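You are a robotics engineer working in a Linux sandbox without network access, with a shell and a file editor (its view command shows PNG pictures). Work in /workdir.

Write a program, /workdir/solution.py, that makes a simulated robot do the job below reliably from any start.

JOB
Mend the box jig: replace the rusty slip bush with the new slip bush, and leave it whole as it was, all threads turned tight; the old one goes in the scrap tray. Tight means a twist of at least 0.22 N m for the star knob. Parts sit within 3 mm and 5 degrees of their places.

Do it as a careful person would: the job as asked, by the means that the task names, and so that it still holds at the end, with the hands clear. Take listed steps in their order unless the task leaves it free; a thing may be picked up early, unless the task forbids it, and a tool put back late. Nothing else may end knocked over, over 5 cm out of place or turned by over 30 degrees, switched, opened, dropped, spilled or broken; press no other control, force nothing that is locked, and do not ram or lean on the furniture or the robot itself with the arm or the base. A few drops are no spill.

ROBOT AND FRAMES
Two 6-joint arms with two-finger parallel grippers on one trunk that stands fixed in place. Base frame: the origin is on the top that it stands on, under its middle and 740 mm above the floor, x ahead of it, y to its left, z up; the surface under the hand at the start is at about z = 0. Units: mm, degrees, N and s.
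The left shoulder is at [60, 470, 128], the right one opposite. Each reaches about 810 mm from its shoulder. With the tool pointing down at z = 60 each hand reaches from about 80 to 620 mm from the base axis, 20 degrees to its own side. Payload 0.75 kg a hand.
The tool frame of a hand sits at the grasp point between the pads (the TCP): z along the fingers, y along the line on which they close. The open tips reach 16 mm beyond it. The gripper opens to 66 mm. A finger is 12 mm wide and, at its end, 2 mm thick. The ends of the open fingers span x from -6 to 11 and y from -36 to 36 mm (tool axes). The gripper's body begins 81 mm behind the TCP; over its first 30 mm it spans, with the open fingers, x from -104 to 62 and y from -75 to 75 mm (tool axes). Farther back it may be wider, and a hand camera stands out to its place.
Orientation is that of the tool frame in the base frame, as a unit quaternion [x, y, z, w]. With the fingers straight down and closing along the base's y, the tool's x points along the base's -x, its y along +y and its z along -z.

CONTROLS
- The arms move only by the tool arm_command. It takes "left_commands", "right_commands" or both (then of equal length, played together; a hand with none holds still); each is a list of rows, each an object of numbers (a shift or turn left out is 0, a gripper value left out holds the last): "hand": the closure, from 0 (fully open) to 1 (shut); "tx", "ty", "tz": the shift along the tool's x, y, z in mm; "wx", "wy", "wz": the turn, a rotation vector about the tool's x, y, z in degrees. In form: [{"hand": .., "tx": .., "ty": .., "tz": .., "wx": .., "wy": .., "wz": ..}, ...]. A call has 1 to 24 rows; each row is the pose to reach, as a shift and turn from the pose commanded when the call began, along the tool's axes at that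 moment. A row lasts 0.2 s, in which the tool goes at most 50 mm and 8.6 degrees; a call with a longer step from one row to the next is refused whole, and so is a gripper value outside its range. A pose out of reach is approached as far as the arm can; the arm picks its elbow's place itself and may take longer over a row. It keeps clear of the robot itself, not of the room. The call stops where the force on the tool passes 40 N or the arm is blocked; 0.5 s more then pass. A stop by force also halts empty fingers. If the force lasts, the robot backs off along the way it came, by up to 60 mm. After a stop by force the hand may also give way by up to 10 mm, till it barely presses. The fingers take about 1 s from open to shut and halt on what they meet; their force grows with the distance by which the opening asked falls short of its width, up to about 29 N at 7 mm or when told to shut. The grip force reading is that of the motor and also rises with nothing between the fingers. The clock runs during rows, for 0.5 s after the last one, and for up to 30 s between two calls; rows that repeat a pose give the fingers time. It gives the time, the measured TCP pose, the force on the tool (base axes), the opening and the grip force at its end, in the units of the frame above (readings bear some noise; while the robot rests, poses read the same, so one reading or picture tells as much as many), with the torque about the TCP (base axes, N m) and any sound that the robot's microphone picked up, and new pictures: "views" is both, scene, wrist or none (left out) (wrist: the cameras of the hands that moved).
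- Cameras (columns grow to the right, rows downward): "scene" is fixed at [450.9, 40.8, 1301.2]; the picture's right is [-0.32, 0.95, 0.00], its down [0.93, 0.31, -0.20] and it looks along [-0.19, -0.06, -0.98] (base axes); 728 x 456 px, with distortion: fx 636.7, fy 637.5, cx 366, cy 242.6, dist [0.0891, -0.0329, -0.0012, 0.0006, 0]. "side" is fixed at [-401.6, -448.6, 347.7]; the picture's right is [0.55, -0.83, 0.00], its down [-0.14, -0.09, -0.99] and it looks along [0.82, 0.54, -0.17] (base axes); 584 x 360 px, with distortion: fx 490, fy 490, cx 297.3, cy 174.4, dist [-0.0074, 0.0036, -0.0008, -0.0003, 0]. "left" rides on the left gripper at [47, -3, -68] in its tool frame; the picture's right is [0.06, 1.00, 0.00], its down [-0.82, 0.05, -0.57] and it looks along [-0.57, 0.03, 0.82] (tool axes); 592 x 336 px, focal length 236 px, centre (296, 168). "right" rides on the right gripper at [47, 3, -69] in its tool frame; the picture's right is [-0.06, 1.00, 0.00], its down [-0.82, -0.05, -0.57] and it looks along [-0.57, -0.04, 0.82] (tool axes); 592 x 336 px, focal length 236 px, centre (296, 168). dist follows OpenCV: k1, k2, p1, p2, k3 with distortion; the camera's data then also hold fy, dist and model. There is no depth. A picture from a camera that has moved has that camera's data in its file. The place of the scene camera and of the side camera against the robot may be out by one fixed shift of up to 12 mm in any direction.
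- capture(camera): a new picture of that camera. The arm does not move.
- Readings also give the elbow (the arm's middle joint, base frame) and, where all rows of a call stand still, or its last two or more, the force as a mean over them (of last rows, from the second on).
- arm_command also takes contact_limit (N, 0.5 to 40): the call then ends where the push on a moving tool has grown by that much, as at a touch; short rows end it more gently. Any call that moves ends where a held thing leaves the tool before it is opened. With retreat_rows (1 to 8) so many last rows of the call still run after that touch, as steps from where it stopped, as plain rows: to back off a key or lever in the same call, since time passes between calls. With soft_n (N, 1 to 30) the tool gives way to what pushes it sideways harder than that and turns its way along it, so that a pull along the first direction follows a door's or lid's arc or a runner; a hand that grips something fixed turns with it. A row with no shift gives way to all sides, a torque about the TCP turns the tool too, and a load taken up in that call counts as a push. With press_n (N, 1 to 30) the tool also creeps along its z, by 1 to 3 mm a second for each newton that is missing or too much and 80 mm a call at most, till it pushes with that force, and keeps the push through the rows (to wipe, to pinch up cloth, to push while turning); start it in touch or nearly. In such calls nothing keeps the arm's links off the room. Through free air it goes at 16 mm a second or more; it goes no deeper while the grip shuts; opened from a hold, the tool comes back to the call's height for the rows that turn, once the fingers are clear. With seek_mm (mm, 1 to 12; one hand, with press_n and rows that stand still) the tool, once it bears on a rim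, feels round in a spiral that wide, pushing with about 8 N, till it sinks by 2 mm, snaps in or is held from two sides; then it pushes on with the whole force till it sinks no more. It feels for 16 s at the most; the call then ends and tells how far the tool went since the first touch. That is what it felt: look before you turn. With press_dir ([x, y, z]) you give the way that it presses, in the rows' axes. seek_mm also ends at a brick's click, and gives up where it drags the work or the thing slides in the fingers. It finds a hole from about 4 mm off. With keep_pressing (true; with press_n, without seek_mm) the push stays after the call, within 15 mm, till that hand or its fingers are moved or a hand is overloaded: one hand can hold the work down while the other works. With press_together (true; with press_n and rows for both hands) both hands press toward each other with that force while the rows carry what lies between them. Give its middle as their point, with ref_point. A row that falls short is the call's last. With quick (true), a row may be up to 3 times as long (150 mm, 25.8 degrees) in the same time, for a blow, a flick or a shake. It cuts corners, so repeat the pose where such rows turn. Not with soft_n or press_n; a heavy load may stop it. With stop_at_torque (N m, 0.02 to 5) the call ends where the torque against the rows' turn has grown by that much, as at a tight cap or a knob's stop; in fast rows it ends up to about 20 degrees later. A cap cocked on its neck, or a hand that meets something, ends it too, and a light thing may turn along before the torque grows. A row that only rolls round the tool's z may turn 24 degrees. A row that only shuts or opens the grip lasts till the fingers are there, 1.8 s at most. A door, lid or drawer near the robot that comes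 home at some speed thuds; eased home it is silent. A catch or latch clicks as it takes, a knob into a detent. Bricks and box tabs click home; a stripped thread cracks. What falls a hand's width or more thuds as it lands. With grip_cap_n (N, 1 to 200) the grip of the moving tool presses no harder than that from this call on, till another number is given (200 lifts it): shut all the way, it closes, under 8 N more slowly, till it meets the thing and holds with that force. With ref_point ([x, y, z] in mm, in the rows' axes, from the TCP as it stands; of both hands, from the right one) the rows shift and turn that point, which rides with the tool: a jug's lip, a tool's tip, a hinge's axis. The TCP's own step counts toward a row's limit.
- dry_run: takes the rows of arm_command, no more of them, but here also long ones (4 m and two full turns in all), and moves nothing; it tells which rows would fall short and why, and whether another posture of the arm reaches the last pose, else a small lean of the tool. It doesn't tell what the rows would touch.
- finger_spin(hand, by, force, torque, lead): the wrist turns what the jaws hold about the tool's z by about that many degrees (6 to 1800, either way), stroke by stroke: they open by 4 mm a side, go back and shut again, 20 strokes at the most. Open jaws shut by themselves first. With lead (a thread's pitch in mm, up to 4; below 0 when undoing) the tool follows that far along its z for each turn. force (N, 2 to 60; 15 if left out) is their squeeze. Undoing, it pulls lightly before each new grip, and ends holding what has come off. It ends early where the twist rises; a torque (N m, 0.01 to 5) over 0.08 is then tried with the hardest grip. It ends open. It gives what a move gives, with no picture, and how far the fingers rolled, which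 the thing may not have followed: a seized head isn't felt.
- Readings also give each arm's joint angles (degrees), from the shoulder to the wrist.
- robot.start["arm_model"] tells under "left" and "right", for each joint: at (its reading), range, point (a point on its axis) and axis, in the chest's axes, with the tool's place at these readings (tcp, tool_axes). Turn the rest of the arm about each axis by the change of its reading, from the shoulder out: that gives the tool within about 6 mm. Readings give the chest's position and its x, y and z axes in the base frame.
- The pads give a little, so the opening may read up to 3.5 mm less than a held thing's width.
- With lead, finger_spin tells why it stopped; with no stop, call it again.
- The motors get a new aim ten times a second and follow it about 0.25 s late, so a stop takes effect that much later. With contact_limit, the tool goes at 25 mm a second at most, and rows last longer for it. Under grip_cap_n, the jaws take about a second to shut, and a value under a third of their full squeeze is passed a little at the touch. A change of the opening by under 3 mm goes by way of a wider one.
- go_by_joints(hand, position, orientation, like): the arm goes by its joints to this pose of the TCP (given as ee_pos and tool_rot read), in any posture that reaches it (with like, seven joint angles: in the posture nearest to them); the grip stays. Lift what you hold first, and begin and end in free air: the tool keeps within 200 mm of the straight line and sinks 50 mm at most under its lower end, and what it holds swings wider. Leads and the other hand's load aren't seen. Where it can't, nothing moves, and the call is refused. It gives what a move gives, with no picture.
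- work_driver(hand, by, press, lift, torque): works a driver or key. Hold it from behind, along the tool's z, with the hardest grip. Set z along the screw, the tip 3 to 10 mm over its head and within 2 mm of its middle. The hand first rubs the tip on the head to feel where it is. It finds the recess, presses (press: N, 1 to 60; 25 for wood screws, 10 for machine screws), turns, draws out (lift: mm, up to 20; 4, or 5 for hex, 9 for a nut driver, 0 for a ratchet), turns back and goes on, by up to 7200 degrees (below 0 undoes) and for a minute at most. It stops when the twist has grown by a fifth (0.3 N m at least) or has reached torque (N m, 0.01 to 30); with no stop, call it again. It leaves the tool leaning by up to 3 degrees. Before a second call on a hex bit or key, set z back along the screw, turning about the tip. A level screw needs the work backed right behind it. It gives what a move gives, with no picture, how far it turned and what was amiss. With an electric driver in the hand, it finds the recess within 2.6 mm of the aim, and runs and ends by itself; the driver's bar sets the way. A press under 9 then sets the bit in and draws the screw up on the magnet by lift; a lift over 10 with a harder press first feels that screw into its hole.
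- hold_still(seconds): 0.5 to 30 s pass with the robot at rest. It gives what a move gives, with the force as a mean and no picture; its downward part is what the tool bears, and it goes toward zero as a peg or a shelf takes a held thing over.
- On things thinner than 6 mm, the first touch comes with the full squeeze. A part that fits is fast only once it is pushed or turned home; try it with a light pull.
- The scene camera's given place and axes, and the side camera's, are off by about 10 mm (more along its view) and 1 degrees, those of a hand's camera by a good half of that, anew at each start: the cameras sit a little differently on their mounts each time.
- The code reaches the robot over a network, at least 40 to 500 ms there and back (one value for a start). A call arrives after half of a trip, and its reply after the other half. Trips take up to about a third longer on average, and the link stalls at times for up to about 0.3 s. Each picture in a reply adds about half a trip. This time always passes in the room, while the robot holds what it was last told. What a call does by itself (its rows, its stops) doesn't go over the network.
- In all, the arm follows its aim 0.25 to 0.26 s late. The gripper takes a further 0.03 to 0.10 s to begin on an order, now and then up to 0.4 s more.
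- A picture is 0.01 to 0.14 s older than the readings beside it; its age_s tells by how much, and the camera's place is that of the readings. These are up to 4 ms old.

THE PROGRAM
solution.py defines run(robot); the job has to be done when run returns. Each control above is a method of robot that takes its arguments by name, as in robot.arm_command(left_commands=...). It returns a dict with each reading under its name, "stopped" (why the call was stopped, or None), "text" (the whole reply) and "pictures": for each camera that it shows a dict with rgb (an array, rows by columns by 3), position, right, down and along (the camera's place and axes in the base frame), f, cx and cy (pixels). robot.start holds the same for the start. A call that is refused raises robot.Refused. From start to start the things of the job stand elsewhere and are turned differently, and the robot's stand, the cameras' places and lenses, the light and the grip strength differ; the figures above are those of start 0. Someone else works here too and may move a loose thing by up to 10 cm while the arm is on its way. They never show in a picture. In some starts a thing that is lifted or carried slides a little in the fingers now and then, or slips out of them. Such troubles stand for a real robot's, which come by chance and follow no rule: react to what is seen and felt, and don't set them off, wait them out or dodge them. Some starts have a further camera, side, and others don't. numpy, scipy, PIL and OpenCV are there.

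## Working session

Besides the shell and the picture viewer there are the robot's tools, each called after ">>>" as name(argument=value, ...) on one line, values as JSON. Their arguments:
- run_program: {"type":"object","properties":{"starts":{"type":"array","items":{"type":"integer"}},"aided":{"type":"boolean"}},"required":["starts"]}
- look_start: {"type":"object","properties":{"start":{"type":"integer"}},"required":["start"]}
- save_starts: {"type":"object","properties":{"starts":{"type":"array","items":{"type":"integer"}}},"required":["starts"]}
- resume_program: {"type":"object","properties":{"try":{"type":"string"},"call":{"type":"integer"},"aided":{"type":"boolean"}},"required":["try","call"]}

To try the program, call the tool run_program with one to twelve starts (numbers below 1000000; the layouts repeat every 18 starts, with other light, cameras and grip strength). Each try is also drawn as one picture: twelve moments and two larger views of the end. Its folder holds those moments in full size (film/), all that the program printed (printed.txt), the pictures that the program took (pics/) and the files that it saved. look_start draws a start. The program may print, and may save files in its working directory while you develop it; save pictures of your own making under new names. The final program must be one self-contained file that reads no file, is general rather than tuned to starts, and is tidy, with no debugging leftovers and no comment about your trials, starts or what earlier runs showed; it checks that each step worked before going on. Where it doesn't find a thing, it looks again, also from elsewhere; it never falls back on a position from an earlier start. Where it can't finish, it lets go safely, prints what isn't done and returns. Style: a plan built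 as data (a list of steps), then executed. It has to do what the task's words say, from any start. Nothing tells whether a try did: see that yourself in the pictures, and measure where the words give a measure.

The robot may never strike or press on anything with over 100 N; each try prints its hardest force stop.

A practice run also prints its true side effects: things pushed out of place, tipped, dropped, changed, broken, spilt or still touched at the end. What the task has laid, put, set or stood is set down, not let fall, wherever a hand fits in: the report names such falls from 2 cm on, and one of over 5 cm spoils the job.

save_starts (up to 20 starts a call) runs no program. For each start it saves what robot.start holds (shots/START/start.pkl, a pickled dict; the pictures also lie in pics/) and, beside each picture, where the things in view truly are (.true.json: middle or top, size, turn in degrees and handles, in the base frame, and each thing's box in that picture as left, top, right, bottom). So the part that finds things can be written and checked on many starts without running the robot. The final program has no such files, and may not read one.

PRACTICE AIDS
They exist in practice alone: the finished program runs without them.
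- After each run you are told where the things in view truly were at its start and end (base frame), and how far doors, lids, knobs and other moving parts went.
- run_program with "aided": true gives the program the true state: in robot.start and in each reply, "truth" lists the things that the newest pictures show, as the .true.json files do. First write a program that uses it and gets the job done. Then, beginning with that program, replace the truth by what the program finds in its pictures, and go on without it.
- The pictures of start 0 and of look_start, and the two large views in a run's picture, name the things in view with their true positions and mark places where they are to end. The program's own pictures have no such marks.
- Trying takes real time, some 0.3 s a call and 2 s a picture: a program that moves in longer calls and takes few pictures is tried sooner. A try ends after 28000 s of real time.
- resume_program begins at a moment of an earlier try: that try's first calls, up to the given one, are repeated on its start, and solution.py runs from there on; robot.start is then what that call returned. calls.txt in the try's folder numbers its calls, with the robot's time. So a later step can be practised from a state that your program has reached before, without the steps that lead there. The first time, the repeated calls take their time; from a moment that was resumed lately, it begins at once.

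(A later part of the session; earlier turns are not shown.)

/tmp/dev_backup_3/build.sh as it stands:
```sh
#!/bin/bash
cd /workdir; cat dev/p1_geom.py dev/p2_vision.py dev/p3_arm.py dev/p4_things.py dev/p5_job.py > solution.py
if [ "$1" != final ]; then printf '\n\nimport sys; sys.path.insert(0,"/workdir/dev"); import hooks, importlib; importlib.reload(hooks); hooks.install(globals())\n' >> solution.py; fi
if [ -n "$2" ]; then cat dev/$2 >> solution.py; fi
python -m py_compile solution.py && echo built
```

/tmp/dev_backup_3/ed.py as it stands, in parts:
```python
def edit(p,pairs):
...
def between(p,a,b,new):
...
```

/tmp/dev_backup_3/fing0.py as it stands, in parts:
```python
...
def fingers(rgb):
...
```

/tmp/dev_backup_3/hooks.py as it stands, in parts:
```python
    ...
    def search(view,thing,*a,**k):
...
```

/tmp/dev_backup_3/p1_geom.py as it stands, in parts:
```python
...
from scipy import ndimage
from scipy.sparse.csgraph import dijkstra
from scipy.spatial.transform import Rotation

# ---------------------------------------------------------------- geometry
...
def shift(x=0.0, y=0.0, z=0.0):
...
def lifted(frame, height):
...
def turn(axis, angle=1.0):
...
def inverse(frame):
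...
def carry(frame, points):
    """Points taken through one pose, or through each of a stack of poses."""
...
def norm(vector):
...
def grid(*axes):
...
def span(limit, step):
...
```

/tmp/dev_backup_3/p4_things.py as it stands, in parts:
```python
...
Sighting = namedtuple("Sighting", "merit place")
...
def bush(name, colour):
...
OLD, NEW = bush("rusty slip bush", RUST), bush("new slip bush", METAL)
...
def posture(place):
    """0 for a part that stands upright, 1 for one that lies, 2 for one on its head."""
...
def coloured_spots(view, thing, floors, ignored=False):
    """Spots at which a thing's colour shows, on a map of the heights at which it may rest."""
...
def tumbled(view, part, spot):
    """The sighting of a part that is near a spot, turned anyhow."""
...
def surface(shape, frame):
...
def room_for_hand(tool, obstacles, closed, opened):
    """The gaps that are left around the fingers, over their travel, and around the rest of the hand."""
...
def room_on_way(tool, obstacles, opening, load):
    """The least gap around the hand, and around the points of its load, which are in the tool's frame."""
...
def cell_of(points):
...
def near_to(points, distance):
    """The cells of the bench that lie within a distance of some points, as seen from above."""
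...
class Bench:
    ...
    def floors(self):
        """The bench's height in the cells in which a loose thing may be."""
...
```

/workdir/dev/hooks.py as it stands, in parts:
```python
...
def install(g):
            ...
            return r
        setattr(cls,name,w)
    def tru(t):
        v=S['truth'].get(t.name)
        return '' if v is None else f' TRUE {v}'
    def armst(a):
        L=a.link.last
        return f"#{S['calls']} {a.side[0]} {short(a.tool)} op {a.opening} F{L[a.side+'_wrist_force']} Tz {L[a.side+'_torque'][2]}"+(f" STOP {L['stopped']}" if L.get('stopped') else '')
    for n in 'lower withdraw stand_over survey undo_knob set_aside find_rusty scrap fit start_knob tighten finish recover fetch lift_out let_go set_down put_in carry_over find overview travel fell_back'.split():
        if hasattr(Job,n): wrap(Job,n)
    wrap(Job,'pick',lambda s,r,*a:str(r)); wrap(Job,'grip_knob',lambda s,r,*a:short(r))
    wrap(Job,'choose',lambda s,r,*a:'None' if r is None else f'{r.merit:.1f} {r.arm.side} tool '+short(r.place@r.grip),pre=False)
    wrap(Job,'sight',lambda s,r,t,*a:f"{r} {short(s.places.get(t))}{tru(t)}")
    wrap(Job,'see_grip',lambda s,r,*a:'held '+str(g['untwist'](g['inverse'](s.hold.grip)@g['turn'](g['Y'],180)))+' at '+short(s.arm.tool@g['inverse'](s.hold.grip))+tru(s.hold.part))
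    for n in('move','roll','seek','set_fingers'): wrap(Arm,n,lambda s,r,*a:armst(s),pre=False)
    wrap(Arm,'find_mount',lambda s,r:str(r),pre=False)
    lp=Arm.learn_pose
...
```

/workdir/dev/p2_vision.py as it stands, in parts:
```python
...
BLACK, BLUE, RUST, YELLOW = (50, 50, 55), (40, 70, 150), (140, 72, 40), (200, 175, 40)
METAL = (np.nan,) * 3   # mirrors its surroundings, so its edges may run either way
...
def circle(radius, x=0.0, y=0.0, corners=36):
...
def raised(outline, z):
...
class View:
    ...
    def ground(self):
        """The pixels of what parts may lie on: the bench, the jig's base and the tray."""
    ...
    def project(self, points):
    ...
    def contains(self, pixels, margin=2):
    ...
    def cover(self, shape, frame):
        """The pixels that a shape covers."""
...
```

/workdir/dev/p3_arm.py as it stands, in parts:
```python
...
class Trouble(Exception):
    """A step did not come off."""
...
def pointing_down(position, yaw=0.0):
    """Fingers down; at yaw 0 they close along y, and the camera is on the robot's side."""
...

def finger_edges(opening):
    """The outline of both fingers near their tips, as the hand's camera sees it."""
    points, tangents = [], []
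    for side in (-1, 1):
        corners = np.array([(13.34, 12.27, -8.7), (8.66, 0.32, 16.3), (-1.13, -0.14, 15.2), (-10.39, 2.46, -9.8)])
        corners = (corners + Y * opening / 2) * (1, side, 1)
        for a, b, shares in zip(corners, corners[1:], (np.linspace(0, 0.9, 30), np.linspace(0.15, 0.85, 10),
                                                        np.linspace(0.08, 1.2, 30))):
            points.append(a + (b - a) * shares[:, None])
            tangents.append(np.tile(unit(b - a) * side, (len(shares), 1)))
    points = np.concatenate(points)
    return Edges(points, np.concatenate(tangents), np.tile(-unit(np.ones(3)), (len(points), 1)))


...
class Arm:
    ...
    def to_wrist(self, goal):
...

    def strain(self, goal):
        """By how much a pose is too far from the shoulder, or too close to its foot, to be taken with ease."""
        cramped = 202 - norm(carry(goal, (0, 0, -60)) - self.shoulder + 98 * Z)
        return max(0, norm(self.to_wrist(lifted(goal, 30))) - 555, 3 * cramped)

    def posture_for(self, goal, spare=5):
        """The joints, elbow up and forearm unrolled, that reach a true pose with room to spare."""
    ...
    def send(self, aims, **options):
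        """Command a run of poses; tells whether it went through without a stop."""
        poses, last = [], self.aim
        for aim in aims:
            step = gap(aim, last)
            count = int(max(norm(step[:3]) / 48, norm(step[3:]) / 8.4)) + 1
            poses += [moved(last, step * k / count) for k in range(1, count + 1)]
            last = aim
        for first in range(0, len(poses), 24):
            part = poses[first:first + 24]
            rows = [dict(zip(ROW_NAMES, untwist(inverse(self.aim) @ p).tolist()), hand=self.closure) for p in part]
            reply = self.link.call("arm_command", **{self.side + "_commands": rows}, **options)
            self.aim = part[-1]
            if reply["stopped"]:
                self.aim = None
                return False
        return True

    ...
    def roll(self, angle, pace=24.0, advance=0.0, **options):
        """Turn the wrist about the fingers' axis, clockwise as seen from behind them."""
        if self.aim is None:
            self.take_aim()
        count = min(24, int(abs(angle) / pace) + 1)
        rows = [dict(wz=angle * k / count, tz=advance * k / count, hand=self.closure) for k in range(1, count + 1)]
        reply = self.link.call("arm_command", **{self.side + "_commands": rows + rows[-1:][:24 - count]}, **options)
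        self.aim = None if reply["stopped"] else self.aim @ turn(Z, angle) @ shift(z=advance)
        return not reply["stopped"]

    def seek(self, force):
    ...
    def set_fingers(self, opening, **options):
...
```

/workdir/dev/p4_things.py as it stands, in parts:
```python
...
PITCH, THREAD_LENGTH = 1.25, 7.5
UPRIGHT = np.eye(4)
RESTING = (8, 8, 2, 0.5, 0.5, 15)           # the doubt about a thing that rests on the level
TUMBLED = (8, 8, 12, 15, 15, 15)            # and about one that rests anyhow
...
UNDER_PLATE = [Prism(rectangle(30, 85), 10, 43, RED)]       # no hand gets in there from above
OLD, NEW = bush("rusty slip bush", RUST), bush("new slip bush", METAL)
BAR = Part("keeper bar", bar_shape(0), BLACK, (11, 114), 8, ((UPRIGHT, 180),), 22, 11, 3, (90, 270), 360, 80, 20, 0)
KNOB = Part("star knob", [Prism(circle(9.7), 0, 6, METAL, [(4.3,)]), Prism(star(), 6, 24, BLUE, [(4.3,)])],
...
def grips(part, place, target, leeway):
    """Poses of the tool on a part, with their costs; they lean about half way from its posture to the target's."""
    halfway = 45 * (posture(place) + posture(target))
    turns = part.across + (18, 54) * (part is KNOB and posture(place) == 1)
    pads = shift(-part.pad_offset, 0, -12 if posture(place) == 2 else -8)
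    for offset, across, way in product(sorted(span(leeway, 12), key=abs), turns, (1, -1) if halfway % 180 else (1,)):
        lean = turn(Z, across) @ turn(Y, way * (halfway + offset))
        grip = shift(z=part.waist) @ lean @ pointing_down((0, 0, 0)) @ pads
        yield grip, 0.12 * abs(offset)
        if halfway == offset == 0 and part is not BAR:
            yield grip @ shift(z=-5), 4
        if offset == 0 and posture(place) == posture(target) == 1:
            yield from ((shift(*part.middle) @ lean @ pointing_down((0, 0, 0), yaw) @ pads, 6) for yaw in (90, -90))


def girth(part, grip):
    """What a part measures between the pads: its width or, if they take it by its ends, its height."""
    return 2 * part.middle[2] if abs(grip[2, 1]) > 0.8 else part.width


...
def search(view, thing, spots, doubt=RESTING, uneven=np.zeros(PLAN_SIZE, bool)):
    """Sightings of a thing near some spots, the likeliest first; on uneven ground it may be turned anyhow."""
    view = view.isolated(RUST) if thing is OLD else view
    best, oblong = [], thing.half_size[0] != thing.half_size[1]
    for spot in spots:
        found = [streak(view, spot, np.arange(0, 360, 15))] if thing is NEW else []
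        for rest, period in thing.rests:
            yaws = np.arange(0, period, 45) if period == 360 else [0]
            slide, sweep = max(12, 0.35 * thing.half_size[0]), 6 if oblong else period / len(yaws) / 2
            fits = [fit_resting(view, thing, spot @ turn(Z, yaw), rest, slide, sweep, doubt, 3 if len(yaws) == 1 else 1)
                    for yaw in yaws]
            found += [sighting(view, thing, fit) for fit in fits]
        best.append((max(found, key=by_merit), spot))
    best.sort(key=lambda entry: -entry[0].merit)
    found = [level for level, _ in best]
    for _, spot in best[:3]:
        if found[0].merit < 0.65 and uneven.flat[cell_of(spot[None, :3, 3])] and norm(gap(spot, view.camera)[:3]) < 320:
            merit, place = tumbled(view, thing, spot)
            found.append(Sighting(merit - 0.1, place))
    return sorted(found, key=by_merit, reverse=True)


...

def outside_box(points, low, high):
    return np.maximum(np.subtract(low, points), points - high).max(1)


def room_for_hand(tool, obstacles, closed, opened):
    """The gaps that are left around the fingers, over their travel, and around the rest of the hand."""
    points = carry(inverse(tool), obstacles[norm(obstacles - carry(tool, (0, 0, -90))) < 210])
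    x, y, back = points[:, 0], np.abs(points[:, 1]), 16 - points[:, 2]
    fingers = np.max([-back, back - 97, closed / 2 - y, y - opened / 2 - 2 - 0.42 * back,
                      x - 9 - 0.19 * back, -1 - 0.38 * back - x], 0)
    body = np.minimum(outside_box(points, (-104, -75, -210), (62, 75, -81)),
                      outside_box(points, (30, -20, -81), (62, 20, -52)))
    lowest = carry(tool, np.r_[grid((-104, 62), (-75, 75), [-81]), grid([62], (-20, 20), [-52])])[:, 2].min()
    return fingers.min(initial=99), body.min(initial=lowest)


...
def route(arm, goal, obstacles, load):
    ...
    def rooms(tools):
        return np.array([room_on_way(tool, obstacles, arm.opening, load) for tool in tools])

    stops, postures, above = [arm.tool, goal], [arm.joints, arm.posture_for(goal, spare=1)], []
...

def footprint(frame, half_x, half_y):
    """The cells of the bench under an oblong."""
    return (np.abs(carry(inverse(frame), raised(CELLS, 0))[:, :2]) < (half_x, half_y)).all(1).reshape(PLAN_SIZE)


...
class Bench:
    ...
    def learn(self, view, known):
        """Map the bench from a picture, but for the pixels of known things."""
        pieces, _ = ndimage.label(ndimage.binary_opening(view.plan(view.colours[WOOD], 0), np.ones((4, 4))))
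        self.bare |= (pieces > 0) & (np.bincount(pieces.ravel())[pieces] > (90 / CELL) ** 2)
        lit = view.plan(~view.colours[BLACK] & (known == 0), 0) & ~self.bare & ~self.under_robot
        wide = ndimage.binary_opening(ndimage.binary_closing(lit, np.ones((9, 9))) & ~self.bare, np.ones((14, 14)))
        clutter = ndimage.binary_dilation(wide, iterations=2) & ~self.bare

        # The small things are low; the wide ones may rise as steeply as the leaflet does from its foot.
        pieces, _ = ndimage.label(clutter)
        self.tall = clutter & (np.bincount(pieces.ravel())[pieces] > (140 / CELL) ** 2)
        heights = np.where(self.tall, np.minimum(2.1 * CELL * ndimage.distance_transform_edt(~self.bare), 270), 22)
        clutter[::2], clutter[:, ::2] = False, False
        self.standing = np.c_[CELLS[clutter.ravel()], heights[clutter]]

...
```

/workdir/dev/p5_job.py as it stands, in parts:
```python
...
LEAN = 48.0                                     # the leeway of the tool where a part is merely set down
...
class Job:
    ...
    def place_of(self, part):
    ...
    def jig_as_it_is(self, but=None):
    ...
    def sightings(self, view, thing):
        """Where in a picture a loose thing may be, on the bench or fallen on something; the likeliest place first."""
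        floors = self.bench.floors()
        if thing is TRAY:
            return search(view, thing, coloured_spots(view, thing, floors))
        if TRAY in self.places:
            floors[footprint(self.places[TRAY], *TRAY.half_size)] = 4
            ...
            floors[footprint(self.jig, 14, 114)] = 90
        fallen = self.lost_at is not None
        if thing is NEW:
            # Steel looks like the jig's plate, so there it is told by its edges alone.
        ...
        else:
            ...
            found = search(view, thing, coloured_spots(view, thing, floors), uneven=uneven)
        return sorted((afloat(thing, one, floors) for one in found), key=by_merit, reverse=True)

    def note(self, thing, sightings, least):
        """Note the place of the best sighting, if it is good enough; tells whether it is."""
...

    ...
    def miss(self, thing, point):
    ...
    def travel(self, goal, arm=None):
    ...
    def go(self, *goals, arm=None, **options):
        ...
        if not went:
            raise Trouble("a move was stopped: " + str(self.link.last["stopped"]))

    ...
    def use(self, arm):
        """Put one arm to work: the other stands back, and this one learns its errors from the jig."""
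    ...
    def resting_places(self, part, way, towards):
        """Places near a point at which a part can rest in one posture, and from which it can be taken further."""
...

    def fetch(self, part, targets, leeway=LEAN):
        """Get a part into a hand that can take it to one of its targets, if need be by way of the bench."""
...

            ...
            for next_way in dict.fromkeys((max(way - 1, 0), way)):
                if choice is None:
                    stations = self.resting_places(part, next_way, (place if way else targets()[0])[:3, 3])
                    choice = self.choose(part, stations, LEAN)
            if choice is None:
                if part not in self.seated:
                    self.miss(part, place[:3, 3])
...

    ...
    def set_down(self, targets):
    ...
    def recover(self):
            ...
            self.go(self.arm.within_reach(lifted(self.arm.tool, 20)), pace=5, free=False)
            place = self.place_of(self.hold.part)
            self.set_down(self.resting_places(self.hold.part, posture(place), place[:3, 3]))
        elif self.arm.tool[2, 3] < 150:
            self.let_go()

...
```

```bash
cd /workdir/dev; python - <<'E'
from ed import *
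edit('p1_geom.py',[("from scipy.sparse.csgraph import dijkstra\n","from scipy.sparse.csgraph import dijkstra\nfrom scipy.spatial import KDTree\n")])
edit('p3_arm.py',[
('''    def strain(self, goal):
        """By how much a pose is too far from the shoulder, or too close to its foot, to be taken with ease."""
        cramped = 202 - norm(carry(goal, (0, 0, -60)) - self.shoulder + 98 * Z)
        return max(0, norm(self.to_wrist(lifted(goal, 30))) - 555, 3 * cramped)
''','''    def elbow_room(self, goal):
        """By how much a pose keeps clear of the space round the arm's foot, into which the arm will not go."""
        return norm(carry(goal, (0, 0, -60)) - self.shoulder - self.error[6:] + 98 * Z) - 190

    def strain(self, goal):
        """By how much a pose is too far from the shoulder, or too close to its foot, to be taken with ease."""
        return max(0, norm(self.to_wrist(lifted(goal, 30))) - 555, 3 * (12 - self.elbow_room(goal)))
'''),
('''            self.aim = part[-1]
            if reply["stopped"]:
''','''            self.aim = part[-1]
            if fell_short(reply):
'''),
('''        self.aim = None if reply["stopped"] else self.aim @ turn(Z, angle) @ shift(z=advance)
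        return not reply["stopped"]
''','''        self.aim = None if fell_short(reply) else self.aim @ turn(Z, angle) @ shift(z=advance)
        return not fell_short(reply)
'''),
('''def finger_edges(opening):''','''def fell_short(reply):
    """Why a call did not reach its last row, or None."""
    return reply["stopped"] or ("out of reach" if "out of reach" in reply["text"] else None)


def finger_edges(opening):'''),
])
edit('p4_things.py',[
('''def outside_box(points, low, high):''','''# The rail, the housing and the camera of the hand, as boxes in the tool's frame.
HAND = (((-36, -77, -210), (36, 77, -81)), ((-104, -32, -210), (36, 32, -81)), ((30, -20, -210), (62, 20, -52)))
HAND_CORNERS = np.concatenate([grid(*zip(*box)) for box in HAND])


def outside_box(points, low, high):'''),
('''    body = np.minimum(outside_box(points, (-104, -75, -210), (62, 75, -81)),
                      outside_box(points, (30, -20, -81), (62, 20, -52)))
    lowest = carry(tool, np.r_[grid((-104, 62), (-75, 75), [-81]), grid([62], (-20, 20), [-52])])[:, 2].min()
    return fingers.min(initial=99), body.min(initial=lowest)
''','''    body = np.min([outside_box(points, *box) for box in HAND], 0)
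    return fingers.min(initial=99), body.min(initial=carry(tool, HAND_CORNERS)[:, 2].min())
'''),
('''        return np.array([room_on_way(tool, obstacles, arm.opening, load) for tool in tools])
''','''        return np.array([min(room_on_way(tool, obstacles, arm.opening, load), arm.elbow_room(tool)) for tool in tools])
'''),
('''        if offset == 0 and posture(place) == posture(target) == 1:
''','''        if part in BUSHES and posture(place) and posture(target):
            yield shift(z=SHANK_WAIST - part.waist) @ grip, 5 + 0.12 * abs(offset)
        if offset == 0 and posture(place) == posture(target) == 1:
'''),
('''    """What a part measures between the pads: its width or, if they take it by its ends, its height."""
    return 2 * part.middle[2] if abs(grip[2, 1]) > 0.8 else part.width
''','''    """What a part measures between the pads, which may also take it by its ends, or a bush by its shank."""
    if abs(grip[2, 1]) > 0.8:
        return 2 * part.middle[2]
    return SHANK_WIDTH if part in BUSHES and carry(grip, (part.pad_offset, 0, 8))[2] < 16 else part.width
'''),
('''OLD, NEW = bush("rusty slip bush", RUST), bush("new slip bush", METAL)
''','''OLD, NEW = BUSHES = bush("rusty slip bush", RUST), bush("new slip bush", METAL)
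SHANK_WIDTH, SHANK_WAIST = 15, 7
'''),
('''            merit, place = tumbled(view, thing, spot)
            found.append(Sighting(merit - 0.1, place))
''','''            askew = tumbled(view, thing, spot)
            found += [askew] * bool(askew.merit > found[0].merit + 0.1)
'''),
('''def footprint(frame, half_x, half_y):''','''def way_out(points, obstacles):
    """The level shift that takes a thing's surface best clear of the obstacles beside it."""
    walls = KDTree(obstacles[obstacles[:, 2] > points[:, 2].min() + 3])
    return max(raised(circle(50, corners=16), 0),
               key=lambda way: sum(np.sqrt(walls.query(points + share * way)[0].min()) for share in (0.2, 0.5, 1)))


def footprint(frame, half_x, half_y):'''),
])
between('p5_job.py','''        fallen = self.lost_at is not None
        if thing is NEW:''','''        return sorted((afloat''','''        uneven = near_to(self.obstacles(but=thing), 30) & (self.lost_at is not None)
        if thing is NEW:
            steel = view.cover(self.jig_as_it_is()[1:], inverse(view.camera) @ self.jig)
            spots = [*coloured_spots(view, thing, np.where(floors < 62, floors, np.nan), steel),
                     *self.grey_spots(view, floors)]
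            uneven &= floors >= 62
        else:
            spots = coloured_spots(view, thing, floors)
        found = search(view, thing, spots, uneven=uneven)
''')
edit('p5_job.py',[
('''    def note(self, thing, sightings, least):''','''    def grey_spots(self, view, floors):
        """Spots near the latest loss on which steel does not show by its colour: the jig's plate and low clutter."""
        for offset in grid(span(40, 20), span(40, 20), [0]) if self.lost_at is not None else ():
            cell = cell_of((self.lost_at + offset)[None])[0]
            spot = self.lost_at + offset + Z * (floors.flat[cell] or LOW * ~self.bench.bare.flat[cell])
            seen = carry(inverse(view.camera), spot)
            if spot[2] >= LOW and norm(seen) < 320 and view.contains(view.project(seen)):
                yield shift(*spot)

    def note(self, thing, sightings, least):'''),
('''            raise Trouble("a move was stopped: " + str(self.link.last["stopped"]))''','''            raise Trouble(f"a move fell short ({fell_short(self.link.last)})")'''),
('''            if choice is None:
                if part not in self.seated:
                    self.miss(part, place[:3, 3])
                raise Trouble(f"no hand can get at the {part.name}")
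''','''            if choice is None:
                self.nudge(part)
                continue
'''),
('''    def fetch(self, part, targets, leeway=LEAN):''','''    def nudge(self, part):
        """Press the shut fingertips on a loose part that cannot be gripped, and draw it towards open ground."""
        obstacles, points = self.obstacles(but=part), surface(part.shape, self.places[part])
        way, middle = way_out(points, obstacles), carry(self.places[part], part.middle)
        top = np.r_[middle[:2], points[norm(points[:, :2] - middle[:2]) < 12, 2].max()]
        room, arm, tool = max(((min(min(room_for_hand(end, obstacles, 0, 0)) for end in (tool, shift(*way) @ tool)), arm, tool)
                               for tool in (pointing_down(top, yaw) @ shift(-4, 0, -16) for yaw in range(0, 360, 30))
                               for arm in self.arms
                               if all(arm.posture_for(shift(*step) @ tool) is not None for step in (way, 40 * Z))),
                              key=lambda entry: entry[0], default=(-np.inf, None, None))
        if part in self.seated:
            raise Trouble(f"no hand can get at the {part.name}")
        if room < -3:
            self.miss(part, middle)
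            raise Trouble(f"no hand can get at the {part.name}")
        self.use(arm)
        self.travel(lifted(tool, 30))
        arm.set_fingers(0)
        self.miss(part, middle + way)
        self.go(lifted(tool, -6), lifted(shift(*way) @ tool, -6), pace=3, free=False)
        self.go(lifted(arm.tool, 40), pace=10, free=False)

    def fetch(self, part, targets, leeway=LEAN):'''),
('''            self.set_down(self.resting_places(self.hold.part, posture(place), place[:3, 3]))
''','''            as_held = lifted(shift(*-place[:3, 3]) @ place, place[2, 3] - surface(part.shape, place)[:, 2].min())
            self.set_down(self.resting_places(part, posture(place), place[:3, 3])
                          + [shift(*spot[:3, 3]) @ as_held for spot in self.spots(part, place[:3, 3], [self.arm])])
'''),
('''            place = self.place_of(self.hold.part)
            as_held''','''            part, place = self.hold.part, self.place_of(self.hold.part)
            as_held'''),
])
edit('p4_things.py',[("ndimage.distance_transform_edt(~self.bare), 270), 22)","ndimage.distance_transform_edt(~self.bare), 270), LOW)"),
("UPRIGHT = np.eye(4)\n","LOW = 22.0                                  # the height of small things on the bench\nUPRIGHT = np.eye(4)\n")])
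E
sed -i "s/for n in 'lower withdraw/for n in 'nudge lower withdraw/" hooks.py
./build.sh dev; python t20.py; for s in 37 40; do ./after.sh ../runs/024_start$s 1 40 170 | grep -v "^track\|^sight\|STATE"; echo; done
```

```text
built
024_start43 [209.39 -94.09] [  95.3  -10.8    7.1 -114.4   89.9] [-0.41 -0.91  0.  ]
    -3.9 left v[  90.7  -15.8   15.3 -120.    28.2] tip -1.6 reach 547 play 8 f 1.0 b -3.9 ik True
    -5.5 right v[ 93.4 -11.   13.   60.   28.2] tip -0.8 reach 545 play 8 f -0.1 b -5.5 ik True
    -5.5 left v[ 93.4 -11.   13.   60.   28.2] tip -0.8 reach 543 play 8 f -0.1 b -5.5 ik True
    -5.7 right v[ 92.6 -12.2  14.   63.5  19.2] tip -0.5 reach 507 play 12 f 1.7 b -5.7 ik True
    -5.7 left v[ 92.6 -12.2  14.   63.5  19.2] tip -0.5 reach 570 play 12 f 1.7 b -5.7 ik True
    -5.7 left v[  90.   -17.5   15.3 -116.5   19.2] tip -0.9 reach 574 play 8 f 1.2 b -5.7 ik True
024_start46 [316.42 -25.78] [-28.1  -0.6  62.5  22.7  53.5] [0.69 0.41 0.59]
    -2.5 right v[ -29.8   -0.8   71.3 -148.1   36.9] tip 0.6 reach 442 play 8 f -2.5 b 40.0 ik True
    -2.5 left v[ -29.8   -0.8   71.3 -148.1   36.9] tip 0.6 reach 568 play 8 f -2.5 b 40.0 ik True
    -2.7 right v[ -30.5   -1.3   69.7 -146.4   48.8] tip 1.1 reach 412 play 8 f -2.7 b 22.0 ik True
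    -2.7 left v[ -30.5   -1.3   69.7 -146.4   48.8] tip 1.1 reach 573 play 8 f -2.7 b 22.0 ik True
    -2.7 right v[ -28.9   -0.1   72.7 -149.4   25. ] tip 0.5 reach 475 play 8 f -2.7 b 37.2 ik True
    -2.7 left v[ -28.9   -0.1   72.7 -149.4   25. ] tip 0.5 reach 563 play 8 f -2.7 b 37.2 ik True
024_start47 [328.49 -65.45] [62.5 92.  12.  13.  90. ] [0.98 0.22 0.  ]
    1.1 right v[  66.8   90.8   19.7 -167.    15. ] tip 0.2 reach 567 play 8 f 1.1 b 2.2 ik True
    -0.2 left v[  66.4   92.9   20.  -167.     0. ] tip 3.9 reach 568 play 8 f -0.2 b 6.0 ik True
    -2.0 left v[  65.9   94.9   19.7 -167.    15. ] tip 0.2 reach 520 play 8 f -2.0 b 1.3 ik True
    -3.5 left v[  65.5   96.7   18.9 -167.    30. ] tip -2.8 reach 472 play 8 f -3.5 b 2.6 ik True
    -4.1 left v[ 79.3  98.9  20.  103.    0. ] tip 3.9 reach 572 play 8 f -2.9 b -4.1 ik True
    -4.1 left v[ 80.7  93.1  20.  -77.    0. ] tip 3.9 reach 577 play 8 f -2.9 b -4.1 ik True
DROP (3, 'star knob') at [-57.1 60.2 124.9 119. 1.7]
SLIDE? star knob [-0.28 0.87 11.79] -> [0.78 27.96 131.88] tilt 1 -> 89
TEXT heard: thud
LANDED ([-86.0, 63.0, 17.0], 86.0, 90) opening 0.0
PRINT Trying to set the star knob aside: the star knob has slipped out of the fingers.
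set_aside star knob 
fetch star knob _ 
find star knob 
fell_back star knob 
search star knob ((0.75,[-74. 62.2 16.4 -92.5 90.6]))
=> True [-74.5 62.3 16.4 -93.1 90.3] TRUE ([-86.0, 63.0, 17.0], 86.0, 90)
choose star knob ([-127.5 129.7 0. -0.9 0. ],[134.9 212.5 0. -0.9 0. ],[-128.3 78.7 0. -0.9 0. ],[138.6 257.5 0. -0.9 0. ]..) 48.00 => 10.7 left tool v[-96. 65.5 21.6 13.
pick star knob v[-182.4 -25.1 21.7 35.1 45. ] [-74.5 62.3 16.4 -94.7 90.3] False 
=> True [-75.7 61.9 17. -93.5 90.1] TRUE ([-86.0, 63.0, 17.0], 86.0, 90)
move v[-97.2 65.1 46.3 13.2 47.9] pace=12.00 => #90 l v[-98.7 64.5 46.6 13.6 47.7] op 49.6 F[-0.8, -1.3, 1.2] Tz 0.06
=> True [-75. 62.4 16.8 -93.6 90. ] TRUE ([-86.0, 63.0, 17.0], 86.0, 90)
move v[-96.5 65.5 22.1 13.6 47.7] pace=12.00 => #92 l v[-97.4 65.1 24.9 13.8 47.7] op 49.8 F[-4.5, 2.9, 9.1] Tz 0.25
PRINT Trying to set the star knob aside: the left hand has met something on its way.
set_aside star knob 
fetch star knob _ 
choose star knob ([-127.5 129.7 0. -0.9 0. ],[137.9 215.5 0. -0.9 0. ],[-125.2 84.7 0. -0.9 0. ],[141.7 263.4 0. -0.9 0. ]..) 48.00 => 3.1 left tool v[-96.5 65.5 22.1 13.
pick star knob v[-182.4 -25.1 21.7 35.1 45. ] [-75. 62.4 16.8 -93.5 90. ] False 
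=> True [-75.6 61.7 16.9 -94.1 90. ] TRUE ([-86.0, 63.0, 17.0], 86.0, 90)
move v[-97.1 64.9 46.2 13. 47.7] pace=12.00 => #99 l v[-96.9 66. 46.8 13.4 47.5] op 49.6 F[-1.3, -0.8, 1.4] Tz 0.08
=> True [-75.4 62.5 17. -93.5 89.9] TRUE ([-86.0, 63.0, 17.0], 86.0, 90)
move v[-96.9 65.4 22.4 14. 47.6] pace=12.00 => #101 l v[-98.5 65.1 24.8 13.4 47.5] op 50.0 F[-0.6, 2.7, 9.0] Tz 0.0
move v[-96.9 65.4 22.4 14. 47.6] pace=12.00 => #102 l v[-98.5 65.1 24.9 13.9 47.6] op 50.2 F[-5.0, 6.8, 14.2] Tz 0.1
PRINT Trying to set the star knob aside: the left hand has met something on its way.

DROP (3, 'star knob') at [-65.4 -67.2 113.1 123.8 0.2]
SLIDE? star knob [0.71 -0.26 12.09] -> [-283.94 69.28 120.93] tilt 1 -> 171
TEXT heard: thud, thud
SLIDE? star knob [-283.94 69.28 120.93] -> [-286.7 70.97 126.23] tilt 171 -> 180
LANDED ([-323.0, -214.0, 12.0], 166.0, 180) opening 0.0
PRINT Trying to set the star knob aside: the star knob has slipped out of the fingers.
set_aside star knob 
fetch star knob _ 
find star knob 
fell_back star knob 
search star knob ()
search star knob ((1.00,v[-321.9 -214.4 24.2 -13.7 0.1]))
=> True v[-323.6 -214. 24.1 -13.7 0.2] TRUE ([-323.0, -214.0, 12.0], 166.0, 180)
choose star knob ([-204.5 -211.7 17.1 -165.8 90. ],[-233.6 -219.1 17.1 14.2 90. ],[-206.2 -223.1 17.1 149.2 90. ],[-226.7 -228.3 17.1 59.2 90. ]..) 48.00 => 22.6 right to
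pick star knob [-314.2 14.6 7.5 36. 45. ] v[-323.6 -214. 24.1 -157.7 0.2] False 
=> True v[-330.2 -212.7 18.2 -5.8 0.6] TRUE ([-323.0, -214.0, 12.0], 166.0, 180)
move v[-321.6 -213.6 34.8 174.2 44.5] pace=12.00 => #159 r v[-320.9 -212.6 37. 174.9 44.3] op 49.7 F[-0.3, -3.0, 0.9] Tz 0.08
search star knob ((0.65,v[-322.6 -214.6 24.6 -13.8 0. ]))
=> True v[-322.6 -214.6 24.6 -13.8 0. ] TRUE ([-323.0, -214.0, 12.0], 166.0, 180)
move v[-314.4 -216.6 17.1 166.1 45. ] pace=12.00 => #161 r v[-312.5 -213.4 18.7 166.6 44.9] op 49.9 F[3.7, -0.8, 10.0] Tz 0.19
move v[-314.4 -216.6 17.1 166.1 45. ] pace=12.00 => #162 r v[-312.2 -213.5 18.6 165.9 45. ] op 49.9 F[9.8, -2.2, 14.7] Tz 0.26
move v[-314.4 -216.6 17.1 166.1 45. ] pace=12.00 => #163 r v[-312.2 -213.5 18.6 166.1 45. ] op 49.9 F[10.4, -1.4, 16.6] Tz 0.32
PRINT Trying to set the star knob aside: the right hand has met something on its way.
set_aside star knob 
fetch star knob _ 
choose star knob ([-204.5 -211.8 17.1 -165.9 90. ],[-233.6 -219. 17.1 14.1 90. ],[-206.2 -223.1 17.1 149.1 90. ],[-226.8 -228.3 17.1 59.1 90. ]..) 48.00 => 22.6 right too
pick star knob [-329.5 9.6 7.5 -0. 45. ] v[-322.6 -214.6 24.6 130.2 0. ] False 
=> True v[-323.8 -213.8 25.3 -13.6 0.4] TRUE ([-323.0, -214.0, 12.0], 166.0, 180)
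move v[-329.3 -207.4 41.7 130.3 45.4] pace=12.00 => #170 r v[-329.9 -208.2 40.3 130.7 45.3] op 49.7 F[-0.1, 1.4, 2.3] Tz -0.03
```

```bash
cd /workdir; ls; ls dev; wc -l dev/p*.py; cat dev/build.sh; cat dev/xdrop.py; ls runs | tail -5
```

```text
__pycache__
dev
pics
runs
shots
solution.py
start0
__pycache__
after.sh
base0.py
brief.sh
build.sh
c1.py
c2.py
c3.py
c4.py
c5.py
crop_new.py
e1.py
e2.py
e3.py
e4.py
e5.py
e6.py
ed.py
fake.py
fing0.py
fing1.py
hooks.py
kin.py
lay.py
m1.py
m2.py
mos.py
ov.py
p1_geom.py
p2_vision.py
p3_arm.py
p4_things.py
p5_job.py
showlog.py
t1.py
t10.py
t11.py
t12.py
t13.py
t14.py
t15.py
t16.py
t17.py
t18.py
t19.py
t2.py
t20.py
t21.py
t22.py
t3.py
t4.py
t5.py
t6.py
t7.py
t8.py
t9.py
util.py
w1.py
x1.py
x2.py
xdrop.py
zoom.py
  107 dev/p1_geom.py
  295 dev/p2_vision.py
  327 dev/p3_arm.py
  453 dev/p4_things.py
  753 dev/p5_job.py
 1935 total
#!/bin/bash
cd /workdir; cat dev/p1_geom.py dev/p2_vision.py dev/p3_arm.py dev/p4_things.py dev/p5_job.py > solution.py
if [ "$1" != final ]; then printf '\n\nimport sys; sys.path.insert(0,"/workdir/dev"); import hooks, importlib; importlib.reload(hooks); hooks.install(globals())\n' >> solution.py; fi
if [ -n "$2" ]; then cat dev/$2 >> solution.py; fi
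python -m py_compile solution.py && echo built


# dev: forced drops
import random, zlib
_D = dict(rng=None, todo=None, went=0.0, part=None, n={})
DROP_STEPS = dict(p=1.0)
_send = Arm.send
def _send_drop(self, aims, **options):
    job = S['job']
    if _D['rng'] is None:
        _D['rng'] = random.Random(zlib.crc32(str(self.link.robot.start['left_ee_pos']).encode()) + 1)
    if not job or not job.hold or job.hold.arm is not self or self.closure < 0.99:
        _D['part'] = None
        return _send(self, aims, **options)
    key = (S.get('step'), job.hold.part.name)
    if _D['part'] is None:
        _D['part'], _D['went'] = key, 0.0
        _D['todo'] = None if key in _D['n'] or _D['rng'].random() > (0.4 if key[0] < 5 else 0.85) else _D['rng'].uniform(15, 260)
    last = self.aim
    if _D['todo'] is not None:
        for i, aim in enumerate(aims):
            d = norm(aim[:3, 3] - last[:3, 3]) + 0.5 * norm(gap(aim, last)[3:])
            if _D['went'] + d > _D['todo']:
                mid = moved(last, gap(aim, last) * (_D['todo'] - _D['went']) / d)
                _send(self, list(aims[:i]) + [mid])
                _D['n'][key], _D['todo'] = 1, None
                DBG('DROP', key, 'at', short(self.tool @ inverse(job.hold.grip)))
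                self.closure = float(1 - (self.opening + 6) / FULL_OPENING); _send(self, [self.aim] * 3)
                self.closure = 1.0; _send(self, [self.aim] * 2)
                self.link.call('capture', camera='scene')
                DBG('LANDED', S['truth'].get(job.hold.part.name), 'opening', self.opening)
                self.aim = None
                return False
            _D['went'] += d; last = aim
    return _send(self, aims, **options)
Arm.send = _send_drop
del PLAN[-2]
024_start43
024_start44
024_start45
024_start46
024_start47
```

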